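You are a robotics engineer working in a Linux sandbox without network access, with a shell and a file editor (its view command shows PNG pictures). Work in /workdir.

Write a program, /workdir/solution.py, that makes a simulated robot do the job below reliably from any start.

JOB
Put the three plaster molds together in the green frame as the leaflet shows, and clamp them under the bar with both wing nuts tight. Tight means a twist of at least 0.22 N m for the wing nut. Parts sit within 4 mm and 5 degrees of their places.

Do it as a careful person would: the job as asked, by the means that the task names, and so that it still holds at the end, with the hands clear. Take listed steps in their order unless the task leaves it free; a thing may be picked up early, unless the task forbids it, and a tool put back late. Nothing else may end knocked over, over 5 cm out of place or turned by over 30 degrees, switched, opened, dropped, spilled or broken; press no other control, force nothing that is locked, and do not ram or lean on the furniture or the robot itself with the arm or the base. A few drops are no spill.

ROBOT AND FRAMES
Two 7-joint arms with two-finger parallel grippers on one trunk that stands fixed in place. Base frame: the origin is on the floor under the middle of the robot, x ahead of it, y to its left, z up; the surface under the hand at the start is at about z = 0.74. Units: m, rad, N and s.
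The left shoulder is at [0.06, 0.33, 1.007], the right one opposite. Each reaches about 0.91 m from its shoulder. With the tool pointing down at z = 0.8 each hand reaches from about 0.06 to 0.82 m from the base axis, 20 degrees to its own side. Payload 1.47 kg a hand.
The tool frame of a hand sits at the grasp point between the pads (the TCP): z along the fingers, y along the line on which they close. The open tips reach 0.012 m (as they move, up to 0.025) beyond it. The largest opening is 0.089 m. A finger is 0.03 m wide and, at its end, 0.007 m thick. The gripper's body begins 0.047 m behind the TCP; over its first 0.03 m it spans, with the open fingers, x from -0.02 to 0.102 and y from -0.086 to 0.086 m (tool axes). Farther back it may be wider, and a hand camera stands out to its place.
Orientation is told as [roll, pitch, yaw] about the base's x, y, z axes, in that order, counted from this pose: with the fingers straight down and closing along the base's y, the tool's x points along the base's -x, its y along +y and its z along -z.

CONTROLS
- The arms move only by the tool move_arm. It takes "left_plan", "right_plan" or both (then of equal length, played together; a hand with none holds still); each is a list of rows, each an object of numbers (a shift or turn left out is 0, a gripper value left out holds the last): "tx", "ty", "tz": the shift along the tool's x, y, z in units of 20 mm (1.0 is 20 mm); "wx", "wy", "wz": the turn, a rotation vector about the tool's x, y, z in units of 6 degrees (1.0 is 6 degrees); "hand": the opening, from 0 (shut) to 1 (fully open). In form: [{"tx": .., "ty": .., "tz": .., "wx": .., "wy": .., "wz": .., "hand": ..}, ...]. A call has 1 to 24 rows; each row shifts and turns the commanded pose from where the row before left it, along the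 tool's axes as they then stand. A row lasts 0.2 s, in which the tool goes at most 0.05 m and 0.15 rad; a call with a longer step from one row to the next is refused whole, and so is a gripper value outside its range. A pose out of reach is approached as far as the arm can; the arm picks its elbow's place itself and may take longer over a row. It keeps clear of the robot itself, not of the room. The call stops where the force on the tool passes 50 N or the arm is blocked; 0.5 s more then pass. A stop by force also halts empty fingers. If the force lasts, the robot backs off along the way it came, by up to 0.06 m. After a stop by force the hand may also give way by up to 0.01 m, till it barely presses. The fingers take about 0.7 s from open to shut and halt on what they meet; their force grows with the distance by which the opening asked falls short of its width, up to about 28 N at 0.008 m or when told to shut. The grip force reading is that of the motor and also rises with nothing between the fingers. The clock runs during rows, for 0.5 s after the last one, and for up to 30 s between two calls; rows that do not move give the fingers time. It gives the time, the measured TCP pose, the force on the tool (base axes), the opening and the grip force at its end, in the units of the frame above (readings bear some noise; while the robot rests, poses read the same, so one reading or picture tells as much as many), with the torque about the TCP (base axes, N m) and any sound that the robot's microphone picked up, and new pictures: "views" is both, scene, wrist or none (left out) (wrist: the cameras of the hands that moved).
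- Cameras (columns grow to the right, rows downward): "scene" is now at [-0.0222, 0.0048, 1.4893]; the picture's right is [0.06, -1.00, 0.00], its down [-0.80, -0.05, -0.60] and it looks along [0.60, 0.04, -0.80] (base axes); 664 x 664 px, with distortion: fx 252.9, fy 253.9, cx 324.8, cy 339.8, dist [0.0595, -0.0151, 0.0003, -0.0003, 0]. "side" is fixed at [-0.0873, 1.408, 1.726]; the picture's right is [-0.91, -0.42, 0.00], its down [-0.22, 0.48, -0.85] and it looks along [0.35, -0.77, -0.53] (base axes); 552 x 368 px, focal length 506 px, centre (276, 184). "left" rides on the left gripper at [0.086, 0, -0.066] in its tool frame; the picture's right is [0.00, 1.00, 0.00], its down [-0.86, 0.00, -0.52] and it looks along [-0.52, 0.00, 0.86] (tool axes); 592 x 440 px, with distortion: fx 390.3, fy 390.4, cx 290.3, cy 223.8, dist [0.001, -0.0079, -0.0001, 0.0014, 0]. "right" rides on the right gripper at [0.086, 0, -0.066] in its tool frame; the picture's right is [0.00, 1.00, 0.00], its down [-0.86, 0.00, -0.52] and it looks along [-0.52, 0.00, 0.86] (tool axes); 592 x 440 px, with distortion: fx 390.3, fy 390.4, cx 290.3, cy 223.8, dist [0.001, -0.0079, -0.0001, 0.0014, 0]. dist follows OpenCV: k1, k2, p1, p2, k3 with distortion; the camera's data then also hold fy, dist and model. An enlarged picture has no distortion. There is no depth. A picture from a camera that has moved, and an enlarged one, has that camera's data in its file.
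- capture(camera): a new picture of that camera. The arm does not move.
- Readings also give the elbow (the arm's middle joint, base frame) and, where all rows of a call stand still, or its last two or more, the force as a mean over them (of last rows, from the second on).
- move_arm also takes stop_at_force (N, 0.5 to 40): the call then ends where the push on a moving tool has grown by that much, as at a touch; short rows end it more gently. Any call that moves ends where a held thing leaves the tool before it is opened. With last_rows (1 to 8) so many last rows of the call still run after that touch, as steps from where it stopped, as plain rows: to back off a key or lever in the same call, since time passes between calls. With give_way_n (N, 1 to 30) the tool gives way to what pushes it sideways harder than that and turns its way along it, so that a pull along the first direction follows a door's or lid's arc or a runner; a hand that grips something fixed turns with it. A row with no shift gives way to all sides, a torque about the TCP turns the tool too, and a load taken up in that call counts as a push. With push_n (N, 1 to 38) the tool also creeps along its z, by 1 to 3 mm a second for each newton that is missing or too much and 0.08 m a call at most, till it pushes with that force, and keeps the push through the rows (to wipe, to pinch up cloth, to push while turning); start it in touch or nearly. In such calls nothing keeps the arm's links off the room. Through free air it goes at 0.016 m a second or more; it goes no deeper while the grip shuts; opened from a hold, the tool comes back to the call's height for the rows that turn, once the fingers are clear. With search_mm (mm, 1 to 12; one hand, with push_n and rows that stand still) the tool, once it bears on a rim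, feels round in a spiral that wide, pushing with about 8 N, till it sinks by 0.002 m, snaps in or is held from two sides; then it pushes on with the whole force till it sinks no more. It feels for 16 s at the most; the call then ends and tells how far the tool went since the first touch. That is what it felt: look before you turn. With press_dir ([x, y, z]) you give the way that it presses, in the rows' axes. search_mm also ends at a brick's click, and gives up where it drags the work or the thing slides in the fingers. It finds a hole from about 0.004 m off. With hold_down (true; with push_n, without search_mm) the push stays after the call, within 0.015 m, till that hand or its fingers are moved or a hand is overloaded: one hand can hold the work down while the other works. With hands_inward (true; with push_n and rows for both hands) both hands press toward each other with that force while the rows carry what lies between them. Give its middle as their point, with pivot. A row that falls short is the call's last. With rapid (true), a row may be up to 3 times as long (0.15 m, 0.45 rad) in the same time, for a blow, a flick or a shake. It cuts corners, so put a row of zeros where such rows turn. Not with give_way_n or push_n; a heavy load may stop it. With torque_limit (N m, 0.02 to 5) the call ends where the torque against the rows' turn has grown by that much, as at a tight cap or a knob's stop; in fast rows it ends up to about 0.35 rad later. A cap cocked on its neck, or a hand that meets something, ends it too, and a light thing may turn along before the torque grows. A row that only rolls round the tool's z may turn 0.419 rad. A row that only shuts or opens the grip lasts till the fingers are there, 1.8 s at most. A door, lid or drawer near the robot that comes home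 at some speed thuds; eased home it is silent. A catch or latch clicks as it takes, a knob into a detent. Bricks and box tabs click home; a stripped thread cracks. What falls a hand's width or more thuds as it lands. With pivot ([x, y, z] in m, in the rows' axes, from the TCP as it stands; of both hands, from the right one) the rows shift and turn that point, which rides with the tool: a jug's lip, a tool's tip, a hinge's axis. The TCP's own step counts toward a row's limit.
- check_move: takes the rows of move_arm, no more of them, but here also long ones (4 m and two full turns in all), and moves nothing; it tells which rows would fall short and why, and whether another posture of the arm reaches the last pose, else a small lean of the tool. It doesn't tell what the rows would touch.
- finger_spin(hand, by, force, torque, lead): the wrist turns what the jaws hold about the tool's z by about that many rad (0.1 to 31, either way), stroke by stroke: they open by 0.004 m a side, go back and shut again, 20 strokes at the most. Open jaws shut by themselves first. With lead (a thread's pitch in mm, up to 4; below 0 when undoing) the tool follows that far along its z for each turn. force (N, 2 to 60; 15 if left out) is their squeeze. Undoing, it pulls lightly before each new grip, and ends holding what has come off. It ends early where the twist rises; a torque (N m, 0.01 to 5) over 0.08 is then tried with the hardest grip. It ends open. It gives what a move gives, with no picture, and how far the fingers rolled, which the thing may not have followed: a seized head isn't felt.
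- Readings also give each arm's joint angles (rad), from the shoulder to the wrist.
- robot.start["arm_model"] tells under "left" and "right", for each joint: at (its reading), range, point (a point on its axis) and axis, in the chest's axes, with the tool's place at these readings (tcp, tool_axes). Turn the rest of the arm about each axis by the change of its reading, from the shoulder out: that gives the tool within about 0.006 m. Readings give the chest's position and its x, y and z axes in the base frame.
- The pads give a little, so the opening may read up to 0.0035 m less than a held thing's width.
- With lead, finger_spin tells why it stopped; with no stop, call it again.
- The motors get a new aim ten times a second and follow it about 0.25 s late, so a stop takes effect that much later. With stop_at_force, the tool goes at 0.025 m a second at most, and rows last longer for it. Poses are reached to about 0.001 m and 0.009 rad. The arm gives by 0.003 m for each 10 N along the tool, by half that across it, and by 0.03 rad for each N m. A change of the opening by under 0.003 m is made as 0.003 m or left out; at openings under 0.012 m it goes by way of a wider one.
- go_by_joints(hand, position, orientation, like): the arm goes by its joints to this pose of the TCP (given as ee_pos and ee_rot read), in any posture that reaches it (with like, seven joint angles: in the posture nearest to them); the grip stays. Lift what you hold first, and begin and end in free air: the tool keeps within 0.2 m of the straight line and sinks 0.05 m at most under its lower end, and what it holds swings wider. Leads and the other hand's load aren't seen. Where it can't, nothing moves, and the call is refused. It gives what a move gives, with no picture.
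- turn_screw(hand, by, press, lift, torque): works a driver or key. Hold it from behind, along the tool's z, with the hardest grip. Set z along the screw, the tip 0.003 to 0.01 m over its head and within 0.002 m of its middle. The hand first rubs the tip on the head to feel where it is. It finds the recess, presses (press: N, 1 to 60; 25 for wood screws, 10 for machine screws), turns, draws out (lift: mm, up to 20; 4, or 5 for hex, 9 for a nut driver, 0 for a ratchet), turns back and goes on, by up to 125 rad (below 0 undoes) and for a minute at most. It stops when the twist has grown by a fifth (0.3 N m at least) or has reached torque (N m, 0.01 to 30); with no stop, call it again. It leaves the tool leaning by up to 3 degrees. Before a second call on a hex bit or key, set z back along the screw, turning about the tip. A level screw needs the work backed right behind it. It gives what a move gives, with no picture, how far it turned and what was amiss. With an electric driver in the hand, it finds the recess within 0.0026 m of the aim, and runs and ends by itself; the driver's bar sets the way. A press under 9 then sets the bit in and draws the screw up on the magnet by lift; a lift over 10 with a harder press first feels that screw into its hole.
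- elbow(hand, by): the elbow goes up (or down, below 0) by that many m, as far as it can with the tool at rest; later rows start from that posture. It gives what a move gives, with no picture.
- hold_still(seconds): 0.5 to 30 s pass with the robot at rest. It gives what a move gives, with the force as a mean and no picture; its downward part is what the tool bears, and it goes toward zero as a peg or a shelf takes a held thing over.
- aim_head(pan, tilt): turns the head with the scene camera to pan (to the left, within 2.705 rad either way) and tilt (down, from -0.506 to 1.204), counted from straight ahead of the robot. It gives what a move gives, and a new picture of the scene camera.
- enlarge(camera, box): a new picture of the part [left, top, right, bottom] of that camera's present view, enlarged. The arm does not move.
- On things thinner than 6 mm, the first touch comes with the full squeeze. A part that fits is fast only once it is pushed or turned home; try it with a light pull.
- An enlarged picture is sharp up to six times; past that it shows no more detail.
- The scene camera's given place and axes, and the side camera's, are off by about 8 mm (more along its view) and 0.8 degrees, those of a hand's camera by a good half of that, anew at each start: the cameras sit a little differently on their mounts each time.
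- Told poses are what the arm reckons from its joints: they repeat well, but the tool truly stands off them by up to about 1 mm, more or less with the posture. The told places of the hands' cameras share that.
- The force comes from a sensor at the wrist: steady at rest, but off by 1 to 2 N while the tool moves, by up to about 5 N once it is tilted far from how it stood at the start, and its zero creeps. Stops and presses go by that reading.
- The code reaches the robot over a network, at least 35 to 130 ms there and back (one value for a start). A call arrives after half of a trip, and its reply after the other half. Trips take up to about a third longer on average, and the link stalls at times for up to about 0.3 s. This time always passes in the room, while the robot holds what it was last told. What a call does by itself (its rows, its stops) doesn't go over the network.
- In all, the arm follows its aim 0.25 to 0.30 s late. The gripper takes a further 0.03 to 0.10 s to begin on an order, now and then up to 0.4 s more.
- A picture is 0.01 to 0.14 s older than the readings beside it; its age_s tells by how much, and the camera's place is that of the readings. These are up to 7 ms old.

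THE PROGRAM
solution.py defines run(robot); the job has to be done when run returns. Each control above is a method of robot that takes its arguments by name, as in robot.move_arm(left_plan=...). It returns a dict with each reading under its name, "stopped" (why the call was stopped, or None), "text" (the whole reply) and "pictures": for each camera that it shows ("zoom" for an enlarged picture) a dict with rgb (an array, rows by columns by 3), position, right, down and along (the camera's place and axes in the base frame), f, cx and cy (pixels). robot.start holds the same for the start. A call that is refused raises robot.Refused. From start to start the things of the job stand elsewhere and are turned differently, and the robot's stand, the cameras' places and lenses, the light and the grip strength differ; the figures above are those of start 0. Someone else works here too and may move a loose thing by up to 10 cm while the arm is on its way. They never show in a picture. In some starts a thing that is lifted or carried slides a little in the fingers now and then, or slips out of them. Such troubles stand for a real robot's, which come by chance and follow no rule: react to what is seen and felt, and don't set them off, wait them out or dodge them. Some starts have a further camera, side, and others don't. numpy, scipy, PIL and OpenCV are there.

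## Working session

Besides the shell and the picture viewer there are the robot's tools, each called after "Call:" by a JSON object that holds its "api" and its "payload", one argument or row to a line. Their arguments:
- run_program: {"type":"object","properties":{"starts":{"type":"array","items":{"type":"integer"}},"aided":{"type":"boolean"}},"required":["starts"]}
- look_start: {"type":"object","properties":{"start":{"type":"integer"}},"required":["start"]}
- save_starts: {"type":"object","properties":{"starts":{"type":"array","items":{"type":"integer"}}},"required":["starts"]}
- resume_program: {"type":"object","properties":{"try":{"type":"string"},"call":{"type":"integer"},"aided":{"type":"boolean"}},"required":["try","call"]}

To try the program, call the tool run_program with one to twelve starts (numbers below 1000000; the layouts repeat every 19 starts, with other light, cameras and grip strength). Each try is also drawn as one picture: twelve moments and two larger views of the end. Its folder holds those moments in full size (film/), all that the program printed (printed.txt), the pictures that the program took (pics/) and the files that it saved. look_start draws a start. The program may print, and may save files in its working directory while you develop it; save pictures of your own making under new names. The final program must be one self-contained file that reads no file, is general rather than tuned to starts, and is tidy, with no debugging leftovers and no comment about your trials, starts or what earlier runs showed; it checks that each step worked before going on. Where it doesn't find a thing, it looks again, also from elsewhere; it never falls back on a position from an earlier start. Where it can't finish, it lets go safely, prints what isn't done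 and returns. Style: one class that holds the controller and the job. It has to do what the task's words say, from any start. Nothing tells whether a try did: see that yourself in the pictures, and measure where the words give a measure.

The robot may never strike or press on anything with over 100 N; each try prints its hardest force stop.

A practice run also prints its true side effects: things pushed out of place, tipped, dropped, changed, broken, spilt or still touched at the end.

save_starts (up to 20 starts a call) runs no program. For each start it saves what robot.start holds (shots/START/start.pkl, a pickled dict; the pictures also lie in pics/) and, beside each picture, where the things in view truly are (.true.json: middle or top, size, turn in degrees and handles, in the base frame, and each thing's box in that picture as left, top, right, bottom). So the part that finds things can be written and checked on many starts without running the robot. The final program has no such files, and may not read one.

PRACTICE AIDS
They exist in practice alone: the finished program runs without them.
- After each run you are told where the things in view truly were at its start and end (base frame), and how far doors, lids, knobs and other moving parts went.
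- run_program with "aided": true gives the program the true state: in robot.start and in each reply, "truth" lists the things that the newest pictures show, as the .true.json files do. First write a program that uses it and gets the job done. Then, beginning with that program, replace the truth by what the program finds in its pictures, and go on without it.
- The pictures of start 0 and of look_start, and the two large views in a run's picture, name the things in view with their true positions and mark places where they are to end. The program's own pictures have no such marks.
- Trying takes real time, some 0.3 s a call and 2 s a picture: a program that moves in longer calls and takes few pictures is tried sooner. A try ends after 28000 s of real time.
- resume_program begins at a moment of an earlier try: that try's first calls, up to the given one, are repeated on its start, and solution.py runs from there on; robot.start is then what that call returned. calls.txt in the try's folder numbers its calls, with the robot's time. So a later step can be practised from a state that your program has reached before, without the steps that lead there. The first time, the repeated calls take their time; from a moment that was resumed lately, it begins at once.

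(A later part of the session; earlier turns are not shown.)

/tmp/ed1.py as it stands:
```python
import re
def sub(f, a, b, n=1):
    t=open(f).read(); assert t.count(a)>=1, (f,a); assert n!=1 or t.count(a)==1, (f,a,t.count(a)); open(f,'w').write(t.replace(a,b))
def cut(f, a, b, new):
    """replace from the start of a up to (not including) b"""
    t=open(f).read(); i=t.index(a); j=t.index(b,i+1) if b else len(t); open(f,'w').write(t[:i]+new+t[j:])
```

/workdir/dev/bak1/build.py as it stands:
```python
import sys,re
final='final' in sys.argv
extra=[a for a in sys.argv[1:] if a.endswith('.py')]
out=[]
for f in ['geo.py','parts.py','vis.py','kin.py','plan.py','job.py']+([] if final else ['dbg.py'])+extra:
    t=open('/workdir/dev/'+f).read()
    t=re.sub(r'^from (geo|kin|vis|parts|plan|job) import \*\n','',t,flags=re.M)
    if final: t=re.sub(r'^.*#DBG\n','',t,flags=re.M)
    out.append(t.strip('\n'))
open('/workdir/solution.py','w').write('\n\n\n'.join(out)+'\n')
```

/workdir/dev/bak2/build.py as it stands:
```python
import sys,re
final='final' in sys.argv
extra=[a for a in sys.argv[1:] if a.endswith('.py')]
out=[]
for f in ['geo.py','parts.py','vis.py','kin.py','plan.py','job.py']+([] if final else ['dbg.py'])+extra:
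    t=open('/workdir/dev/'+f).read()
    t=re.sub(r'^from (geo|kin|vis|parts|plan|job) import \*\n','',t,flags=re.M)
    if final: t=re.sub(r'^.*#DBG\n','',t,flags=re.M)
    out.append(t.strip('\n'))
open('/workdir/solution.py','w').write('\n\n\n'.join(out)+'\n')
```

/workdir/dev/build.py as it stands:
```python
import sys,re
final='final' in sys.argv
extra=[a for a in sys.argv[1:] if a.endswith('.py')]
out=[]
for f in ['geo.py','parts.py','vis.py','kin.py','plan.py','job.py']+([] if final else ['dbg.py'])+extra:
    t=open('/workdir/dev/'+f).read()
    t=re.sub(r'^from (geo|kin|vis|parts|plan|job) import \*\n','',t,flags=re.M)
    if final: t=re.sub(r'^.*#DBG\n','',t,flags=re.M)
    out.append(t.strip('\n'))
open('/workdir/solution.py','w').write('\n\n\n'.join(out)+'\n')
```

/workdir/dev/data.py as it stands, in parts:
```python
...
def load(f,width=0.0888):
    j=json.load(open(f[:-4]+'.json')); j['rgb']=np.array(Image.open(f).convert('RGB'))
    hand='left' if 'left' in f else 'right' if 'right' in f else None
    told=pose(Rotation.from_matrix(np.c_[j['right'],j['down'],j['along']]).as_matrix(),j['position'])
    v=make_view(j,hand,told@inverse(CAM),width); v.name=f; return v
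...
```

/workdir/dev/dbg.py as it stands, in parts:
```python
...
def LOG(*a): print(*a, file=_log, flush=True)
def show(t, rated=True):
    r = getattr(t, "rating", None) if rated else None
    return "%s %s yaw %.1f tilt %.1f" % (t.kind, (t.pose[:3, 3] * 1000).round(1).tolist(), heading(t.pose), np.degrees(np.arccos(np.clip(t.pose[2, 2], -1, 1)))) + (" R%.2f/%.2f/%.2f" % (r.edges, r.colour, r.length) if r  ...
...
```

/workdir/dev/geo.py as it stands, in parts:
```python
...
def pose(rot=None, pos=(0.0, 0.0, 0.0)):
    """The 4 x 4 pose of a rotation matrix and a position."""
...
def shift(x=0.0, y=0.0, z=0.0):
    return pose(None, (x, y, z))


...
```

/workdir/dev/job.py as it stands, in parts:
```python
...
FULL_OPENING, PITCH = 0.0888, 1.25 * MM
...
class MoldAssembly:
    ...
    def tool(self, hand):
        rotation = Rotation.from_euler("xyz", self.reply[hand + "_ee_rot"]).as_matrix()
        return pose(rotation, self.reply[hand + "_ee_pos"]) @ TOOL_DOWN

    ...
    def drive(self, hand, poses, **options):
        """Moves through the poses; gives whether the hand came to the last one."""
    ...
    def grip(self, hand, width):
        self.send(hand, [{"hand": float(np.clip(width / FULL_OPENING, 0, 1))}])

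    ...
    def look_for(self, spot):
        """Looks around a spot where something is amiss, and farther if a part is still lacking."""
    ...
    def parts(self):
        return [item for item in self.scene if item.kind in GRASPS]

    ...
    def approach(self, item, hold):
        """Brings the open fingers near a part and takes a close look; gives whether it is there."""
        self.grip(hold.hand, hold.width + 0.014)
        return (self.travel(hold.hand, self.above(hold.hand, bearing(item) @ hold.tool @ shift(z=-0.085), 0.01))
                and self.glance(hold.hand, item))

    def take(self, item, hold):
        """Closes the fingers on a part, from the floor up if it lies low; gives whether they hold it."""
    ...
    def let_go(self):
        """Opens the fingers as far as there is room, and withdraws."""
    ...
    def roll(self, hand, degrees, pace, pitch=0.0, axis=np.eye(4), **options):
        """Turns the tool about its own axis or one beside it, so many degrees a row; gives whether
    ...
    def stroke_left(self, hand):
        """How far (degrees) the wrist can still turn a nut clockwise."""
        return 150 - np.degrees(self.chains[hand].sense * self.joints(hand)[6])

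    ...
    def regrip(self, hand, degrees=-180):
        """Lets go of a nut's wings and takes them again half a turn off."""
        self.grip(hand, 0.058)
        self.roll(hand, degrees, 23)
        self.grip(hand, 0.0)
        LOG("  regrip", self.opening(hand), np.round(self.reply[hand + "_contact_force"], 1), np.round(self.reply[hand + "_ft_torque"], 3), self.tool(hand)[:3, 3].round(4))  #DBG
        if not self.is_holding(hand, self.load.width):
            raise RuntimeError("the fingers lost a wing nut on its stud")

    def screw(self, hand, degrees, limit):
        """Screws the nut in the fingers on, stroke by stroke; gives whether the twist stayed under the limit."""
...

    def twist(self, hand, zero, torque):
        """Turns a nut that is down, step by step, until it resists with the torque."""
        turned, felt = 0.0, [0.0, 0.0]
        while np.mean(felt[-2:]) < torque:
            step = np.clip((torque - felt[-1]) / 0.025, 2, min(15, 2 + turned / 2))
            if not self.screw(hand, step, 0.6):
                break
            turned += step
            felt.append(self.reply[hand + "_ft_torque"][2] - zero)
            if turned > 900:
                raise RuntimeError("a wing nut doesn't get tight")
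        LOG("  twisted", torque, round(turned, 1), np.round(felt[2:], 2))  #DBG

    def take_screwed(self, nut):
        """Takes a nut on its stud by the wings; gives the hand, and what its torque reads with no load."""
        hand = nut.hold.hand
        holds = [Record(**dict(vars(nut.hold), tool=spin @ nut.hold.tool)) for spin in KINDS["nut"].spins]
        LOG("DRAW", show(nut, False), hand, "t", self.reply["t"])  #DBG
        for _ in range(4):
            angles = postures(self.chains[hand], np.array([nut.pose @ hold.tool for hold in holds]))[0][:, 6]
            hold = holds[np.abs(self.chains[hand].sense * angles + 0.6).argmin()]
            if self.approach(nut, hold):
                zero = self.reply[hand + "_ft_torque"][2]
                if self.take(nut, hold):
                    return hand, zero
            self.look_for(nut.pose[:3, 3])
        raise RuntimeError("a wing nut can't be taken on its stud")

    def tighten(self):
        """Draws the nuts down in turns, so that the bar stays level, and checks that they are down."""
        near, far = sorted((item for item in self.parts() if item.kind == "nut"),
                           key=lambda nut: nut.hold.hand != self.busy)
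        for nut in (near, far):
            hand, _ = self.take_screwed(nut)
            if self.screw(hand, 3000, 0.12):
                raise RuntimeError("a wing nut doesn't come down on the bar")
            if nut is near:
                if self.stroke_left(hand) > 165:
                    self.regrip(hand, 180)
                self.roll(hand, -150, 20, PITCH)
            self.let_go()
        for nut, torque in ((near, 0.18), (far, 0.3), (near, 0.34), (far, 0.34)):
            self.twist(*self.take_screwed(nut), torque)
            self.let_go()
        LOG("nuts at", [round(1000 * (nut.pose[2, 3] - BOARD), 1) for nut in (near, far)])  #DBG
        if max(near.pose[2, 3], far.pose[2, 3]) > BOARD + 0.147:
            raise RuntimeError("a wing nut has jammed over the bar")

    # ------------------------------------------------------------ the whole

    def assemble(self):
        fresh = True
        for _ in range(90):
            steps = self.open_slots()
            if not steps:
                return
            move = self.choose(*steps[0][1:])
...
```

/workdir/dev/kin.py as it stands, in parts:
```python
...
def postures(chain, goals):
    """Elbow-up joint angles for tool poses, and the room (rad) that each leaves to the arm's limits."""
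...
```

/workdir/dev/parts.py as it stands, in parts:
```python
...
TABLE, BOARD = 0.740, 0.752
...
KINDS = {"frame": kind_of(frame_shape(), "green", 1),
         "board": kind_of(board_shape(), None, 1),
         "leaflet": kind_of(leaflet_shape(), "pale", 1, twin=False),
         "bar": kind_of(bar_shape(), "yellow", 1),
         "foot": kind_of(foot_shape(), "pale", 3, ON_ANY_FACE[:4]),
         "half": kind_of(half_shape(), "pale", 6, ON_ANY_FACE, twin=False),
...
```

```bash
cd /workdir/dev && cat > /tmp/e7.py <<'EOF'
exec(open('/tmp/ed1.py').read())
P,J='/workdir/dev/plan.py','/workdir/dev/job.py'
sub(J,'''        self.grip(hand, 0.058)
        self.roll(hand, degrees, 23)
        self.grip(hand, 0.0)
''','''        height = self.aims[hand][2, 3]
        self.grip(hand, 0.058)
        LOG("  opened", round(1000 * (self.tool(hand)[2, 3] - height), 1))  #DBG
        self.roll(hand, degrees, 23)
        LOG("  rolled", round(1000 * (self.tool(hand)[2, 3] - height), 1))  #DBG
        self.aims[hand] = self.tool(hand)
        self.drive(hand, [shift(z=height - self.aims[hand][2, 3]) @ self.aims[hand]])
        self.grip(hand, 0.0)
''')
cut(J,'''    def twist(self''','''    # ------------------------------------------------------------ the whole''','''    def twist(self, hand, zero, torque):
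        """Turns a nut that is down, step by step, until it resists with the torque."""
        turned, felt = 0.0, [0.0] * 3
        while np.mean(felt[-3:]) < torque:
            step = np.clip((torque - felt[-1]) / 0.025, 2, min(15, 2 + turned / 2))
            if not self.screw(hand, step, 0.6):
                break
            turned += step
            felt.append(self.reply[hand + "_ft_torque"][2] - zero)
            if turned > 900:
                raise RuntimeError("a wing nut doesn't get tight")
        LOG("  twisted", torque, round(zero, 3), round(turned, 1), np.round(felt[3:], 2))  #DBG

    def take_screwed(self, nut):
        """Takes a nut on its stud by the wings; gives the hand, and what its torque reads with no load."""
        hand = nut.hold.hand
        holds = [Record(**dict(vars(nut.hold), tool=spin @ nut.hold.tool)) for spin in KINDS["nut"].spins]
        LOG("DRAW", show(nut, False), hand, "t", self.reply["t"])  #DBG
        for _ in range(4):
            angles = postures(self.chains[hand], np.array([nut.pose @ hold.tool for hold in holds]))[0][:, 6]
            hold = holds[np.abs(self.chains[hand].sense * angles + 0.6).argmin()]
            if self.approach(nut, hold):
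                zero = np.mean([self.robot.hold_still(seconds=0.5)[hand + "_ft_torque"][2] for _ in range(5)])
                if self.take(nut, hold):
                    return hand, zero
            self.look_for(nut.pose[:3, 3])
        raise RuntimeError("a wing nut can't be taken on its stud")

    def tighten(self):
        """Finds where each nut meets the bar, then draws them down in turns, so that the bar stays level."""
        first, second = sorted((item for item in self.parts() if item.kind == "nut"),
                               key=lambda nut: nut.hold.hand != self.busy)
        for nut, slack in ((first, 150), (second, 45)):
            hand, _ = self.take_screwed(nut)
            if self.screw(hand, 3000, 0.12):
                raise RuntimeError("a wing nut doesn't come down on the bar")
            if self.stroke_left(hand) + slack > 315:
                self.regrip(hand, 180)
            self.roll(hand, -slack, 20, PITCH)
            self.let_go()
        for nut, torque in ((first, 0.15), (second, 0.24), (first, 0.33), (second, 0.33)):
            self.twist(*self.take_screwed(nut), torque)
            self.let_go()
        LOG("nuts at", [round(1000 * float(nut.pose[2, 3] - BOARD), 1) for nut in (first, second)])  #DBG
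        if max(first.pose[2, 3], second.pose[2, 3]) > BOARD + 0.147:
            raise RuntimeError("a wing nut has jammed over the bar")

''')
EOF
python /tmp/e7.py; cd ../runs; ../dev/lg 021_start43 | awk '/t 6[6-9][0-9]\.|t 7/{p=1} /DRAW/{p=0} p' | grep -v "depths\|poised\|  elbow\|pull" | head -130
```

```text
    collar [427.6, -376.3, 758.0] yaw 160.7 tilt 7.4 R0.79/0.94/1.86
    foot [700.4, 405.9, 757.9] yaw 117.3 tilt 8.2 R0.69/0.98/3.74
    foot [531.8, 373.7, 763.0] yaw 100.5 tilt 0.0 R0.68/1.00/3.35
    half [537.0, -165.7, 785.0] yaw 88.0 tilt 0.0 R0.76/0.95/2.62
    foot [370.2, 445.6, 761.5] yaw 114.5 tilt 15.4 R0.81/1.00/2.68
    half [347.3, -199.3, 785.0] yaw -80.1 tilt 0.0 R0.75/0.97/2.32
    half [601.3, -190.5, 785.0] yaw 90.1 tilt 0.0 R0.77/0.96/2.81
    half [600.1, 289.8, 785.0] yaw -90.0 tilt 0.0 R0.78/0.92/3.12
    half [500.0, 289.6, 785.0] yaw -90.0 tilt 0.0 R0.82/0.94/2.49
    half [413.6, 309.3, 785.0] yaw -5.1 tilt 0.0 R0.82/0.91/2.81
    nut [351.3, 39.7, 759.2] yaw 94.4 tilt 119.0 R0.64/0.94/1.29
    nut [368.7, -55.4, 759.2] yaw 68.3 tilt 119.0 R0.64/0.93/1.29
MOVE foot [531.8, 373.7, 763.0] yaw 100.5 tilt 0.0 left final 1.2 w 0.052  lean 0 0 to [0.56  0.05  0.773] t 84.9
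  g001  foot [531.6, 373.0, 763.0] yaw 100.5 tilt 0.0 e0.96 c1.00 l0.79 moved [-0.2 -0.8  0.  -0.   0.  -0. ] dz -0.3
  width 0.0519 0.052 [ 0.8  0.2 -0.8]
  g002 held foot [559.9, 48.4, 789.0] yaw 90.2 tilt 0.5 e0.91 c0.99 l0.61 moved [-0.2 -0.9 -0.  -0.   0.5  0.2] dz 0.0
  stop stopped in row 10 (left hand): force [-0.2  0.1  0.1] [-0.02  0.07  0.  ]
  height [-0.2 -0.2  0.2 -0.   0.1  0.1]
  g003  foot [560.3, 49.1, 773.0] yaw 90.1 tilt 0.0 e0.94 c1.00 l0.77 moved [ 0.5 -0.1 -0.2  0.  -0.1 -0.1] dz -0.2
  misfit [0.4 0.  0. ]
MOVE foot [370.2, 445.6, 761.5] yaw 114.5 tilt 15.4 left final 3.4 w 0.052  lean 25 15 to [0.56  0.137 0.773] t 142.6
  g004  foot [369.6, 444.5, 761.8] yaw 114.5 tilt 15.7 e0.92 c1.00 l0.79 moved [-0.6 -1.2  0.3 -0.3  0.2 -0.2] dz -0.4
  width 0.0519 0.052 [ 0.3 -0.6 -0.2]
  g005 held foot [559.5, 136.3, 787.5] yaw 90.3 tilt 0.7 e0.76 c0.91 l0.65 moved [-0.1 -1.3 -0.2 -0.3 -0.7  0.3] dz -0.3
  stop stopped in row 9 (left hand): force [-0.5 -0.1 -1.7] [ 0.01 -0.05  0.  ]
  height [-0.1 -0.1  1.9  0.   0.3  0.1]
  stop stopped in row 6 (left hand): force [ 0.3 -0.1 -0.7] [0.   0.05 0.  ]
  height [-0.  -0.1  1.6  0.  -0.   0.1]
  g006  foot [559.9, 137.5, 773.0] yaw 90.1 tilt 0.0 e0.95 c1.00 l0.73 moved [ 0.4  0.3 -1.6 -0.   0.  -0.1] dz -0.0
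  misfit [0.3 0.  0.2]
MOVE foot [700.4, 405.9, 757.9] yaw 117.3 tilt 8.2 left final 3.6 w 0.052  lean 9 15 to [ 0.56  -0.039  0.773] t 177.6
  g007  foot [699.9, 404.6, 758.0] yaw 117.4 tilt 8.3 e0.96 c1.00 l0.73 moved [-0.5 -1.3  0.1 -0.4  0.2  0.1] dz -0.0
  width 0.0519 0.052 [-0.5  0.2 -0.4]
  off 2.3 0.15
  g008 held foot [562.1, -40.3, 786.5] yaw 90.6 tilt 0.2 e0.91 c1.00 l0.75 moved [ 0.3 -0.8 -0.1  0.2 -0.2  0.3] dz -0.0
  stop stopped in row 10 (left hand): force [-0.2  0.1  0.7] [-0.06  0.1  -0.02]
  height [-0.3 -0.2  0.2  0.  -0.1  0.1]
  g009  foot [560.5, -39.1, 773.0] yaw 90.1 tilt 0.0 e0.93 c1.00 l0.74 moved [ 0.4  0.  -0.2 -0.   0.1 -0.1] dz -0.4
  misfit [0.6 0.  0.3]
MOVE half [600.1, 289.8, 785.0] yaw -90.0 tilt 0.0 left final 0.7 w 0.052  lean 0 0 to [0.582 0.137 0.812] t 208.3
  g010  half [599.3, 289.0, 785.0] yaw -89.9 tilt 0.0 e0.89 c0.99 l0.62 moved [-0.8 -0.8 -0.  -0.   0.   0.1] dz 0.7
  width 0.0519 0.052 [ 0.7 -0.1 -0.7]
  g011 held half [580.5, 135.9, 826.3] yaw -90.3 tilt 0.6 e0.95 c0.98 l0.25 moved [-0.1 -1.1 -0.   0.  -0.3 -0.1] dz 0.1
  stop stopped in row 11 (left hand): force [ 0.2  0.4 -0.1] [-0.02 -0.05  0.  ]
  height [ 0.1  0.5  0.6 -0.2 -0.2  0.4]
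  g012  half [581.0, 137.0, 812.0] yaw -90.1 tilt 0.0 e0.86 c1.00 l0.62 moved [-0.7  0.  -1.   0.3  0.1 -0.3] dz 1.1
  misfit [0.4 0.  0.2]
MOVE half [498.9, 288.8, 785.0] yaw -89.8 tilt 0.0 left final 0.8 w 0.052  lean 0 0 to [0.581 0.049 0.812] t 242.0
  g013  half [499.3, 288.9, 785.0] yaw -89.9 tilt 0.0 e0.88 c1.00 l0.59 moved [ 0.4  0.1  0.  -0.  -0.  -0.1] dz 0.8
  width 0.0519 0.052 [ 0.3  0.1 -0.2]
  off 2.2 0.21
  g014 held half [578.3, 47.9, 825.1] yaw -89.8 tilt 0.4 e0.99 c0.99 l0.37 moved [-0.3 -0.7  0.   0.3  0.1  0.3] dz 1.0
  stop stopped in row 11 (left hand): force [ 0.4 -0.1  0. ] [ 0.02 -0.01 -0.01]
  height [ 0.8 -0.1  0.3  0.  -0.  -0.3]
  g015  half [580.6, 48.5, 812.0] yaw -90.1 tilt 0.0 e0.87 c1.00 l0.61 moved [-0.6 -0.2 -0.7 -0.  -0.3  0. ] dz 1.2
  misfit [0.5 0.  0. ]
MOVE half [347.3, -199.3, 785.0] yaw -80.1 tilt 0.0 left final 1.0 w 0.052  lean 0 0 to [ 0.581 -0.039  0.812] t 277.2
  g016  half [346.3, -199.2, 785.0] yaw -79.8 tilt 0.0 e0.87 c1.00 l0.62 moved [-1.   0.1 -0.   0.  -0.   0.2] dz 0.8
  width 0.0519 0.052 [ 0.3  0.7 -0.5]
  g017 held half [579.7, -40.6, 826.9] yaw -89.7 tilt 0.5 e0.90 c0.99 l0.25 moved [-0.3 -1.2 -0.   0.2 -0.5 -0. ] dz 0.3
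  stop stopped in row 11 (left hand): force [-0.3 -0.2  0.1] [ 0.04 -0.03  0.01]
  height [ 0.4 -0.4  0.6 -0.2  0.1  0.1]
  g018  half [581.0, -39.4, 812.0] yaw -90.1 tilt 0.0 e0.86 c1.00 l0.62 moved [-0.5 -0.2 -0.9  0.3 -0.1 -0.3] dz 1.1
  misfit [0.8 0.  0.2]
MOVE half [601.3, -190.5, 785.0] yaw 90.1 tilt 0.0 right final 0.9 w 0.052  lean 0 0 to [0.538 0.049 0.812] t 311.4
  g019  half [601.1, -190.3, 785.0] yaw 90.1 tilt 0.0 e0.86 c0.98 l0.56 moved [-0.2  0.2 -0.   0.   0.   0. ] dz 1.3
  width 0.0519 0.052 [ 0.2 -0.3 -0.5]
  g020 held half [533.9, 49.0, 888.0] yaw 90.1 tilt 0.2 e0.93 c0.99 l0.57 moved [-0.4 -0.2  0.  -0.2  0.2  0. ] dz 1.0
  g021 held half [536.0, 48.3, 824.3] yaw 90.1 tilt 0.3 e0.92 c0.99 l0.28 moved [-0.5 -0.   0.1 -0.   0.2  0. ] dz 1.2
  stop stopped in row 11 (right hand): force [ 0.1  0.6 -0.1] [-0.11  0.04  0.01]
  height [ 0.5  0.9  0.4  0.3 -0.2  0.1]
  g022  half [540.6, 49.2, 812.0] yaw 90.2 tilt 0.0 e0.78 c0.99 l0.42 moved [ 0.7 -0.3 -0.4 -0.3  0.2  0.1] dz 1.2
  misfit [0.7 0.  0.1]
MOVE half [412.8, 308.8, 785.0] yaw -5.0 tilt 0.0 left final 1.0 w 0.052  lean 0 0 to [0.541 0.138 0.812] t 357.9
  g023  half [413.7, 309.4, 785.0] yaw -5.0 tilt 0.0 e0.88 c0.83 l0.53 moved [ 0.9  0.6 -0.   0.  -0.   0.1] dz 1.0
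  width 0.0519 0.052 [-0.1  0.2 -0.1]
  g024 held half [535.6, 136.1, 889.4] yaw 89.9 tilt 0.5 e0.96 c0.99 l0.63 moved [-1.2 -0.9  0.   0.1 -0.2  0.1] dz 0.8
  g025 held half [535.5, 136.9, 824.1] yaw 90.0 tilt 0.3 e0.93 c0.98 l0.34 moved [ 0.  -0.   0.  -0.2 -0.1  0. ] dz 0.7
  stop stopped in row 10 (left hand): force [-0.1  0.3 -0.3] [-0.06 -0.01  0.01]
  height [ 0.2 -0.2  0.4  0.1 -0.   0.1]
  g026  half [539.5, 136.8, 812.0] yaw 89.9 tilt 0.0 e0.82 c0.99 l0.42 moved [ 0.3 -0.  -0.4 -0.1  0.  -0. ] dz 1.1
  misfit [0.8 0.  0.1]
MOVE half [536.7, -165.5, 785.0] yaw 88.0 tilt 0.0 left final 1.6 w 0.052  lean 15 15 to [ 0.54  -0.04   0.812] t 400.8
  g027  half [535.8, -165.9, 785.0] yaw 87.9 tilt 0.0 e0.91 c0.99 l0.50 moved [-0.9 -0.4  0.   0.   0.  -0.2] dz 1.0
  width 0.0519 0.052 [-0.9  0.2  0.1]
  g028 held half [534.8, -40.4, 887.3] yaw 90.0 tilt 0.1 e0.89 c0.99 l0.54 moved [-0.4 -0.8  0.   0.1 -0.1 -0.1] dz 1.0
  g029 held half [536.0, -40.4, 823.6] yaw 90.5 tilt 0.1 e0.87 c0.95 l0.39 moved [-0.1 -0.2  0.  -0.   0.  -0. ] dz 0.8
  stop stopped in row 8 (left hand): force [-1.3  0.6 -0.7] [ 0.02  0.08 -0.04]
  height [-0.7  0.1  2.3 -0.1  0.2  0.1]
  stop stopped in row 6 (left hand): force [-3.4  2.1  0.6] [0.09 0.16 0.02]
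  height [-0.6  0.4  0.5  0.1 -0.1 -0.2]
  g030  half [539.9, -39.8, 812.0] yaw 90.2 tilt 0.0 e0.82 c0.93 l0.42 moved [ 0.4  0.5 -0.5 -0.1  0.1  0.1] dz 0.9
  misfit [1.3 0.  0.2]
MOVE collar [604.5, -312.5, 764.0] yaw 26.5 tilt 0.0 right final 0.6 w 0.052  lean 0 0 to [ 0.561 -0.039  0.853] t 435.2
  g031  collar [603.9, -312.2, 764.0] yaw 26.6 tilt 0.0 e0.98 c0.94 l0.43 moved [-0.6  0.3  0.  -0.  -0.   0.1] dz -0.2
  width 0.0519 0.052 [0.  0.7 0.1]
  g032 held collar [562.5, -39.6, 867.0] yaw -89.7 tilt 0.4 e0.96 c0.95 l0.34 moved [ 1.7 -0.4 -0.   0.1  0.4  0.2] dz 0.0
  stop stopped in row 11 (right hand): force [0.3 0.5 0. ] [-0.09  0.08  0.  ]
  height [ 0.4  0.1 -0.1  0.1  0.2  0.1]
  g033  collar [563.1, -38.9, 853.0] yaw -89.8 tilt 0.0 e0.98 c0.76 l0.43 moved [ 0.6  0.   0.1 -0.1 -0.2 -0.1] dz -0.7
  misfit [1.3 0.  0.1]
MOVE collar [385.2, -285.8, 764.0] yaw 90.1 tilt 0.0 right final 1.3 w 0.052  lean 0 0 to [0.562 0.05  0.853] t 478.0
  g034  collar [386.2, -285.3, 764.0] yaw 90.1 tilt 0.0 e0.98 c0.88 l0.43 moved [ 1.   0.5 -0.   0.   0.   0. ] dz -0.2
  width 0.0519 0.052 [-0.  -0.3 -0.5]
  g035 held collar [560.4, 49.4, 862.4] yaw 90.3 tilt 0.5 e0.97 c0.48 l0.40 moved [-1.4 -0.3 -4.5  0.1 -0.2  0.1] dz -4.0
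  stop stopped in row 11 (right hand): force [-0.4  0.4  0.9] [-0.07  0.04  0.  ]
  height [-0.5 -0.1 -0.7  0.1  0.2  0.1]
  g036  collar [562.5, 49.7, 853.0] yaw 90.3 tilt 0.0 e0.98 c0.49 l0.43 moved [ 1.5  0.3  0.7 -0.1 -0.2 -0. ] dz -0.5
  misfit [0.7 0.  0.2]
MOVE collar [427.6, -376.3, 758.0] yaw 160.7 tilt 7.4 right final 1.9 w 0.052  lean 8 15 to [0.562 0.138 0.853] t 509.8
  g037  collar [427.5, -374.8, 758.5] yaw 160.6 tilt 8.0 e0.95 c0.94 l0.38 moved [-0.1  1.6  0.5  0.6  0.5 -0. ] dz 0.8
  width 0.0519 0.052 [-0.1 -0.1 -0.2]
  g038 held collar [563.4, 138.1, 856.8] yaw -90.1 tilt 0.3 e0.98 c0.48 l0.29 moved [ 1.   0.  -9.7  0.   0.4  0.2] dz -9.2
  stop stopped in row 11 (right hand): force [-0.1  0.2  0.4] [-0.05  0.08  0.  ]
  height [ 0.2 -0.2  0.1  0.1 -0.2 -0. ]
  g039  collar [562.7, 137.3, 853.0] yaw -90.2 tilt 0.0 e0.89 c0.27 l0.43 moved [ 0.3 -0.2 -0.1 -0.1  0.2 -0.1] dz 0.0
  misfit [1.1 0.  0.3]
MOVE bar [440.4, 49.5, 761.0] yaw -89.9 tilt 0.0 left final 0.8 w 0.044  lean 0 0 to [0.562 0.049 0.874] t 544.8
  g040  bar [439.9, 48.9, 761.0] yaw -89.9 tilt 0.0 e0.99 c0.90 l0.79 moved [-0.6 -0.6 -0.  -0.  -0.  -0. ] dz 0.4
  width 0.0441 0.044 [0.2 0.1 0.2]
  g041 held bar [561.9, 48.7, 910.0] yaw -89.4 tilt 0.6 e0.97 c0.62 l0.30 moved [ 0.  -0.3  0.   0.4 -0.   0.2] dz 0.6
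  stop stopped in row 1 (left hand): force [-1.  -0.2 -1.6] [ 0.03 -0.13  0.01]
  height [-0.8 -0.4 25.2  0.1 -0.1 -0. ]
  stop stopped in row 11 (left hand): force [-1.4 -0.2 -0.2] [ 0.02  0.02 -0.01]
  height [-0.7 -0.3 -0.4 -0.   0.1  0. ]
  g042  bar [561.0, 49.1, 874.0] yaw -89.9 tilt 0.0 e0.98 c0.78 l0.78 moved [-0.1  0.5  0.4  0.  -0.1 -0.1] dz 0.1
  misfit [0.8 0.  0. ]
MOVE nut [368.7, -55.4, 759.2] yaw 68.3 tilt 119.0 left park 8.1 w 0.046  lean 1 23 to [ 0.405 -0.055  0.76 ] t 589.5
  g043  nut [367.4, -55.6, 759.2] yaw 68.6 tilt 119.0 e0.89 c0.80 l0.24 moved [-1.3 -0.2 -0.   0.   0.   0.3] dz -1.6
  stop stopped in row 12 (left hand): force [ 0.2 -0.1  0.2] [0.07 0.01 0.  ]
```

```bash
cd /workdir/dev && python build.py && wc -l ../solution.py && ls ../runs | tail -8
```

```text
2087 ../solution.py
017_start2
018_start2
019_start3
020_start3
021_start41
021_start42
021_start43
021_start44
```

```bash
cd /workdir/runs && ../dev/lg 021_start43 | awk '/t 589.5/{p=1} /DRAW/{p=0} p' | head -120
```

```text
MOVE nut [368.7, -55.4, 759.2] yaw 68.3 tilt 119.0 left park 8.1 w 0.046  lean 1 23 to [ 0.405 -0.055  0.76 ] t 589.5
  elbow left 0.016 0.002 [ -9.  28.  65. 118. -33.  53.  52.] [ 11.  17.  42. 119. -16.  48.  41.] [0.22 0.31 1.26] [0.0005 0.0573] 1.3 None
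  g043  nut [367.4, -55.6, 759.2] yaw 68.6 tilt 119.0 e0.89 c0.80 l0.24 moved [-1.3 -0.2 -0.   0.   0.   0.3] dz -1.6
  depths [-2.5, -2.5, -2.5]
  stop stopped in row 12 (left hand): force [ 0.2 -0.1  0.2] [0.07 0.01 0.  ]
  floor at -4.5 2.4
  width 0.046 0.046 [ 0.4 -0.   2. ]
  elbow left 0.048 0.001 [-14.  49.  63. 109. -26.  55. -91.] [  24.   28.   19.  110.   16.   52. -120.] [0.3  0.34 1.18] [0.0003 0.1907] 1.6 None
  g044 held nut [406.1, -55.8, 786.8] yaw -59.6 tilt 96.3 e0.87 c0.55 l0.24 moved [ 0.5 -0.8  0.   0.   1.3  0.4] dz 0.1
  stop stopped in row 11 (left hand): force [-1.2 -0.3 -0.4] [ 0.01 -0.13  0.02]
  down at [ 1.7 -0.4  0.3]
  g045  nut [405.2, -53.6, 760.0] yaw -58.1 tilt 102.2 e0.80 c0.78 l0.21 moved [ 0.2  1.4 -0.1  1.8 -4.4  1.9] dz -1.9
MOVE nut [405.2, -53.6, 760.0] yaw -58.1 tilt 102.2 left park 5.6 w 0.046  lean 12 66 to [ 0.505 -0.19   0.767] t 635.3
  g046  nut [405.7, -53.8, 759.9] yaw -60.5 tilt 97.3 e0.67 c0.73 l0.25 moved [  0.5  -0.1  -0.1 -11.7  -1.5  -2.9] dz -3.1
MOVE nut [405.7, -53.8, 759.9] yaw -60.5 tilt 97.3 left park 5.1 w 0.046  lean 14 66 to [ 0.525 -0.185  0.767] t 645.4
  g047  nut [405.5, -54.0, 759.9] yaw -60.6 tilt 97.3 e0.65 c0.74 l0.26 moved [-0.2 -0.2 -0.  -0.  -0.  -0.1] dz -1.6
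  depths [-2.5, -2.5, -2.5]
  stop stopped in row 12 (left hand): force [-0.1 -0.2  0.3] [0.04 0.   0.  ]
  floor at -4.3 2.3
  width 0.0456 0.046 [0.9 0.4 1.8]
  g048 held nut [523.1, -185.5, 792.3] yaw 110.1 tilt 25.1 e0.92 c0.53 l0.23 moved [ 0.2 -0.8  0.   4.7  2.  10. ] dz 1.0
  stop stopped in row 11 (left hand): force [ 0.4 -1.5  1. ] [0.09 0.09 0.17]
  down at [-2.2 -1.5 -0.5]
  g049  nut [516.6, -187.6, 764.0] yaw 111.2 tilt 0.0 e0.84 c0.58 l0.21 moved [ -6.2  -1.1  -2.3   4.2 -24.8   0.1] dz 1.0
MOVE nut [516.6, -187.6, 764.0] yaw 111.2 tilt 0.0 right final 0.3 w 0.0033  lean 0 0 to [ 0.56  -0.1    0.902] t 684.6
  elbow left 0.043 0.001 [ 35. -59. -30. 126. -27. 108.  10.] [-19. -44.  -6. 128.  -4.  96. -24.] [-0.11  0.48  1.2 ] [0.0005 0.1281] 1.7 None
  g050  nut [517.3, -187.6, 764.0] yaw 111.1 tilt 0.0 e0.82 c0.80 l0.25 moved [ 0.7  0.1 -0.  -0.  -0.  -0.2] dz 0.3
  depths [-14.5, -14.5, -14.5]
  width 0.0039 0.0033 [ 0.  -0.3 -0.5]
  stop stopped in row 9 (right hand): the held thing left the tool [ 0.3 -0.1  0.2] [0.03 0.03 0.01]
  forget nut [517.3, -187.6, 764.0] yaw 111.1 tilt 0.0 R0.64/0.93/1.29
LOOK FOR [ 0.536 -0.171  0.899] ['nut'] t 720.4
  found nut [529.0, -178.4, 764.0] yaw 137.4 tilt 0.0 R0.68/0.79/0.72
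MOVE nut [529.0, -178.4, 764.0] yaw 137.4 tilt 0.0 left final 4.0 w 0.0033  lean 0 0 to [0.562 0.2   0.902] t 737.0
  off 2.7 0.43
  g051  nut [528.1, -178.8, 764.0] yaw 137.4 tilt 0.0 e0.83 c0.80 l0.26 moved [-0.9 -0.3  0.  -0.  -0.  -0. ] dz 0.1
  depths [3.8, 3.8, 3.8]
  g052  nut [527.7, -178.9, 764.0] yaw 137.4 tilt 0.0 e0.80 c0.79 l0.25 moved [-0.3 -0.1 -0.   0.  -0.   0. ] dz 0.1
MOVE nut [527.7, -178.9, 764.0] yaw 137.4 tilt 0.0 right park 1.1 w 0.046  lean 5 5 to [ 0.53  -0.185  0.764] t 758.3
  g053  nut [528.9, -178.4, 764.0] yaw 137.6 tilt 0.0 e0.85 c0.52 l0.25 moved [ 1.2  0.5  0.  -0.   0.   0.2] dz 0.4
  depths [-5.3, -5.3, -5.3]
  width 0.0456 0.046 [-0.1 -0.2 -0.6]
  g054 held nut [530.7, -184.1, 788.3] yaw -179.4 tilt 2.1 e0.92 c0.47 l0.23 moved [ 0.9  0.4  0.   0.4 -1.8  0.5] dz 1.2
  stop stopped in row 12 (right hand): force [ 0.1 -0.1  0.5] [0.02 0.02 0.01]
  down at [1.6 0.8 0.2]
  g055  nut [532.1, -185.2, 764.0] yaw -179.9 tilt 0.0 e0.87 c0.51 l0.25 moved [ 2.1 -0.2  0.  -0.   0.   0.1] dz 0.8
MOVE nut [532.1, -185.2, 764.0] yaw -179.9 tilt 0.0 right final 0.3 w 0.0033  lean 0 0 to [ 0.561 -0.1    0.902] t 805.8
  elbow right 0.011 0.001 [-43.  23.  65. 119. -26.  54.  36.] [-22.  14.  41. 119. -11.  50.  25.] [ 0.19 -0.39  1.27] [0.0002 0.    ] 1.3 None
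  g056  nut [532.3, -184.9, 764.0] yaw 179.7 tilt 0.0 e0.78 c0.85 l0.26 moved [ 0.3  0.2 -0.   0.  -0.  -0.3] dz 0.1
  depths [-14.5, -14.5, -14.5]
  width 0.0039 0.0033 [-0.1 -0.3 -0.3]
  elbow right 0.01 0.001 [-23.  27.  57. 100. -24.  67. -74.] [ -3.  19.  32. 100. -11.  64. -82.] [ 0.22 -0.35  1.26] [0.0005 0.    ] 1.3 None
  g057 held nut [562.2, -101.5, 914.1] yaw -65.9 tilt 1.0 e0.93 c0.29 l0.09 moved [ 1.7 -1.6  0.   0.7  0.3 -0.2] dz 1.0
  poised [-0.3 -0.3 -0.3 -0.2 -0.1  0.3]
  stop stopped in row 8 (right hand): force [0.7 0.1 0.6] [-0.01  0.09  0.  ]
  height [ 0.  -0.3  0.1 -0.2 -0.1 -0.2]
  pull -1.4 [0.1 0.  0. ]
  pull 0.1 [0.2 0.  0. ]
  pull 1.5 [0.2 0.  0. ]
  pull 5.0 [0.2 0.  0. ]
  off 3.5 0.52
  off 4.4 0.42
  g058  nut [561.0, -100.1, 895.1] yaw 114.5 tilt 0.4 e0.83 c0.79 l0.25 moved [ 0.6  0.2  0.  -0.   0.   0. ] dz 1.0
MOVE nut [350.2, 38.9, 759.2] yaw 94.4 tilt 119.0 right park 8.1 w 0.046  lean 1 23 to [0.405 0.04  0.76 ] t 915.0
  g059  nut [352.0, 39.8, 759.2] yaw 94.3 tilt 119.0 e0.82 c0.67 l0.27 moved [ 1.8  0.9  0.   0.  -0.  -0.1] dz 0.2
  depths [-2.5, -2.5, -2.5]
  stop stopped in row 12 (right hand): force [ 0.5 -0.1  0.4] [0.   0.09 0.01]
  floor at -4.7 2.4
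  width 0.046 0.046 [-0.9 -0.1  1.9]
  g060 held nut [405.4, 41.4, 786.2] yaw -0.2 tilt 95.7 e0.90 c0.72 l0.22 moved [ 0.9  0.1  0.  -1.9  0.1 -0.2] dz 1.0
  stop stopped in row 11 (right hand): force [-0.3  1.   1.1] [-0.04 -0.06  0.04]
  down at [0.9 1.9 0.9]
  g061  nut [407.2, 42.1, 759.9] yaw -1.8 tilt 97.3 e0.80 c0.82 l0.26 moved [ 2.2  2.1 -0.2  0.2 11.5 -1.8] dz -0.1
MOVE nut [407.2, 42.1, 759.9] yaw -1.8 tilt 97.3 left park 5.4 w 0.046  lean 17 61 to [ 0.465 -0.175  0.767] t 955.3
  g062  nut [406.1, 42.2, 759.9] yaw -0.1 tilt 97.3 e0.66 c0.71 l0.26 moved [-1.1  0.1  0.  -0.   0.   1.7] dz -1.1
  depths [-1.5, -1.5, -1.5]
  stop stopped in row 12 (left hand): force [ 0.4 -0.4 -0.5] [0.11 0.07 0.01]
  floor at -3.0 2.3
  width 0.0172 0.046 [ 0.8 -2.3 -2.4]
  g063  nut [422.7, 78.2, 769.9] yaw 4.2 tilt 97.3 e0.27 c0.28 l0.24 moved [16.6 36.  10.   0.   0.   4.3] dz 0.9
LOOK FOR [0.406 0.042 0.76 ] [] t 990.8
  elbow left 0.007 0.001 [  9. -28.  39. 144.  -6.  38.  52.] [ 32. -22.  18. 143. -23.  41.  65.] [-0.04  0.31  1.29] [0.0002 0.053 ] 1.2 None
  forget nut [408.1, 59.8, 759.2] yaw 4.6 tilt 119.0 R0.64/0.94/1.29
  found nut [421.5, 94.5, 759.9] yaw 169.3 tilt 97.3 R0.65/0.89/0.76
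MOVE nut [421.5, 94.5, 759.9] yaw 169.3 tilt 97.3 right park 5.5 w 0.046  lean 17 56 to [0.42  0.095 0.767] t 1006.9
  elbow left 0.022 0.002 [ 19. -52. -25. 127. -20. 102.  -1.] [-15. -45.  -8. 128.  -6.  97. -21.] [-0.12  0.42  1.22] [0.0004 0.1146] 1.4 None
  g064  nut [422.4, 94.8, 759.9] yaw 169.2 tilt 97.3 e0.70 c0.78 l0.26 moved [ 0.9  0.3  0.   0.  -0.  -0.1] dz -0.8
  depths [-1.5, -1.5, -1.5]
  stop stopped in row 11 (right hand): force [0.3 1.  0.3] [-0.11  0.    0.01]
  floor at -2.8 2.3
  width 0.0289 0.046 [ 2.3  0.4 -6.3]
  g065  nut [426.5, 87.7, 749.3] yaw 106.4 tilt 101.0 e0.75 c0.93 l0.24 moved [  4.1  -7.1 -10.6 -21.8 -17.9 -61.7] dz 2.7
SURVEY t 1047.0
  off 2.1 0.36
  elbow left 0.016 0.003 [-10. -39.  36. 134.  13.  52.  20.] [ 15. -32.  17. 134.  -7.  52.  35.] [-0.08  0.27  1.26] [0.001 0.   ] 1.3 None
  elbow left 0.013 0.0 [  8. -49. -20. 127. -15. 100.  -8.] [-25. -44.  -3. 128.  -2.  96. -27.] [-0.13  0.38  1.24] [0.0003 0.0573] 1.4 None
  elbow right 0.012 0.002 [-10. -29.  47. 124.   5.  52.  36.] [ 16. -21.  27. 124. -13.  53.  49.] [-0.04 -0.27  1.28] [0.0002 0.    ] 1.3 None
MOVE nut [427.5, 94.3, 759.9] yaw 108.8 tilt 97.3 left park 6.5 w 0.046  lean 12 3 to [0.43  0.095 0.76 ] t 1128.4
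  elbow right 0.016 0.001 [ 13. -50. -22. 127. -17. 101.  -5.] [-17. -45.  -7. 128.  -5.  97. -22.] [-0.12 -0.39  1.23] [0.0005 0.1146] 1.3 None
  g066  nut [427.1, 94.1, 759.9] yaw 108.1 tilt 99.7 e0.72 c0.77 l0.26 moved [-0.5 -0.2 -0.  -0.5  2.3 -1.1] dz -1.5
  depths [-2.9, -2.9, -2.9]
  stop stopped in row 12 (left hand): force [ 0.1 -0.6 -0.3] [ 0.09  0.02 -0.01]
  floor at -5.1 2.4
  width 0.0456 0.046 [ 0.2 -0.7  2.3]
  g067 held nut [430.5, 93.0, 787.5] yaw 0.6 tilt 98.2 e0.89 c0.56 l0.24 moved [-0.  -1.8  0.   0.7  9.9  0.8] dz 0.7
  stop stopped in row 12 (left hand): force [ 0.7 -0.5 -0.7] [ 0.05  0.11 -0.01]
  down at [ 0.4 -2.5 -0.2]
  g068  nut [430.1, 93.2, 759.9] yaw 1.0 tilt 99.7 e0.76 c0.81 l0.26 moved [-0.2  0.7  0.   1.6  0.8 -0.5] dz -0.1
MOVE nut [430.1, 93.2, 759.9] yaw 1.0 tilt 99.7 left park 5.7 w 0.046  lean 18 61 to [ 0.43  -0.075  0.767] t 1182.2
  g069  nut [430.3, 94.0, 759.9] yaw 2.0 tilt 97.3 e0.66 c0.69 l0.26 moved [ 0.1  0.8  0.  -2.4  0.7  1.6] dz -0.8
  depths [-1.5, -1.5, -1.5]
  stop stopped in row 12 (left hand): force [ 0.4 -0.5 -1. ] [0.12 0.08 0.01]
  floor at -2.8 2.3
  stop stopped in row 1 (left hand): the held thing left the tool [ 0.5 -0.8  1.4] [0.12 0.12 0.01]
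  width 0.0183 0.046 [ 1.  -2.6 -5.5]
  g070  nut [438.3, 106.8, 747.9] yaw 67.1 tilt 100.1 e0.69 c0.88 l0.23 moved [  8.   12.8 -12.    3.9  -0.7  64.5] dz 2.8
SURVEY t 1210.5
  elbow left 0.013 0.002 [ -6. -38.  33. 134.  10.  52.  22.] [ 19. -32.  14. 134. -10.  52.  37.] [-0.08  0.28  1.26] [0.0005 0.1146] 1.3 None
  elbow left 0.017 0.001 [ 13. -51. -22. 127. -17. 100.  -5.] [-21. -45.  -5. 128.  -3.  96. -25.] [-0.13  0.39  1.23] [0.0002 0.    ] 1.4 None
  elbow right 0.021 0.004 [-18. -33.  53. 123.  12.  54.  31.] [  5. -22.  37. 123.  -7.  53.  45.] [-0.05 -0.25  1.27] [0.0004 0.0679] 1.3 None
```

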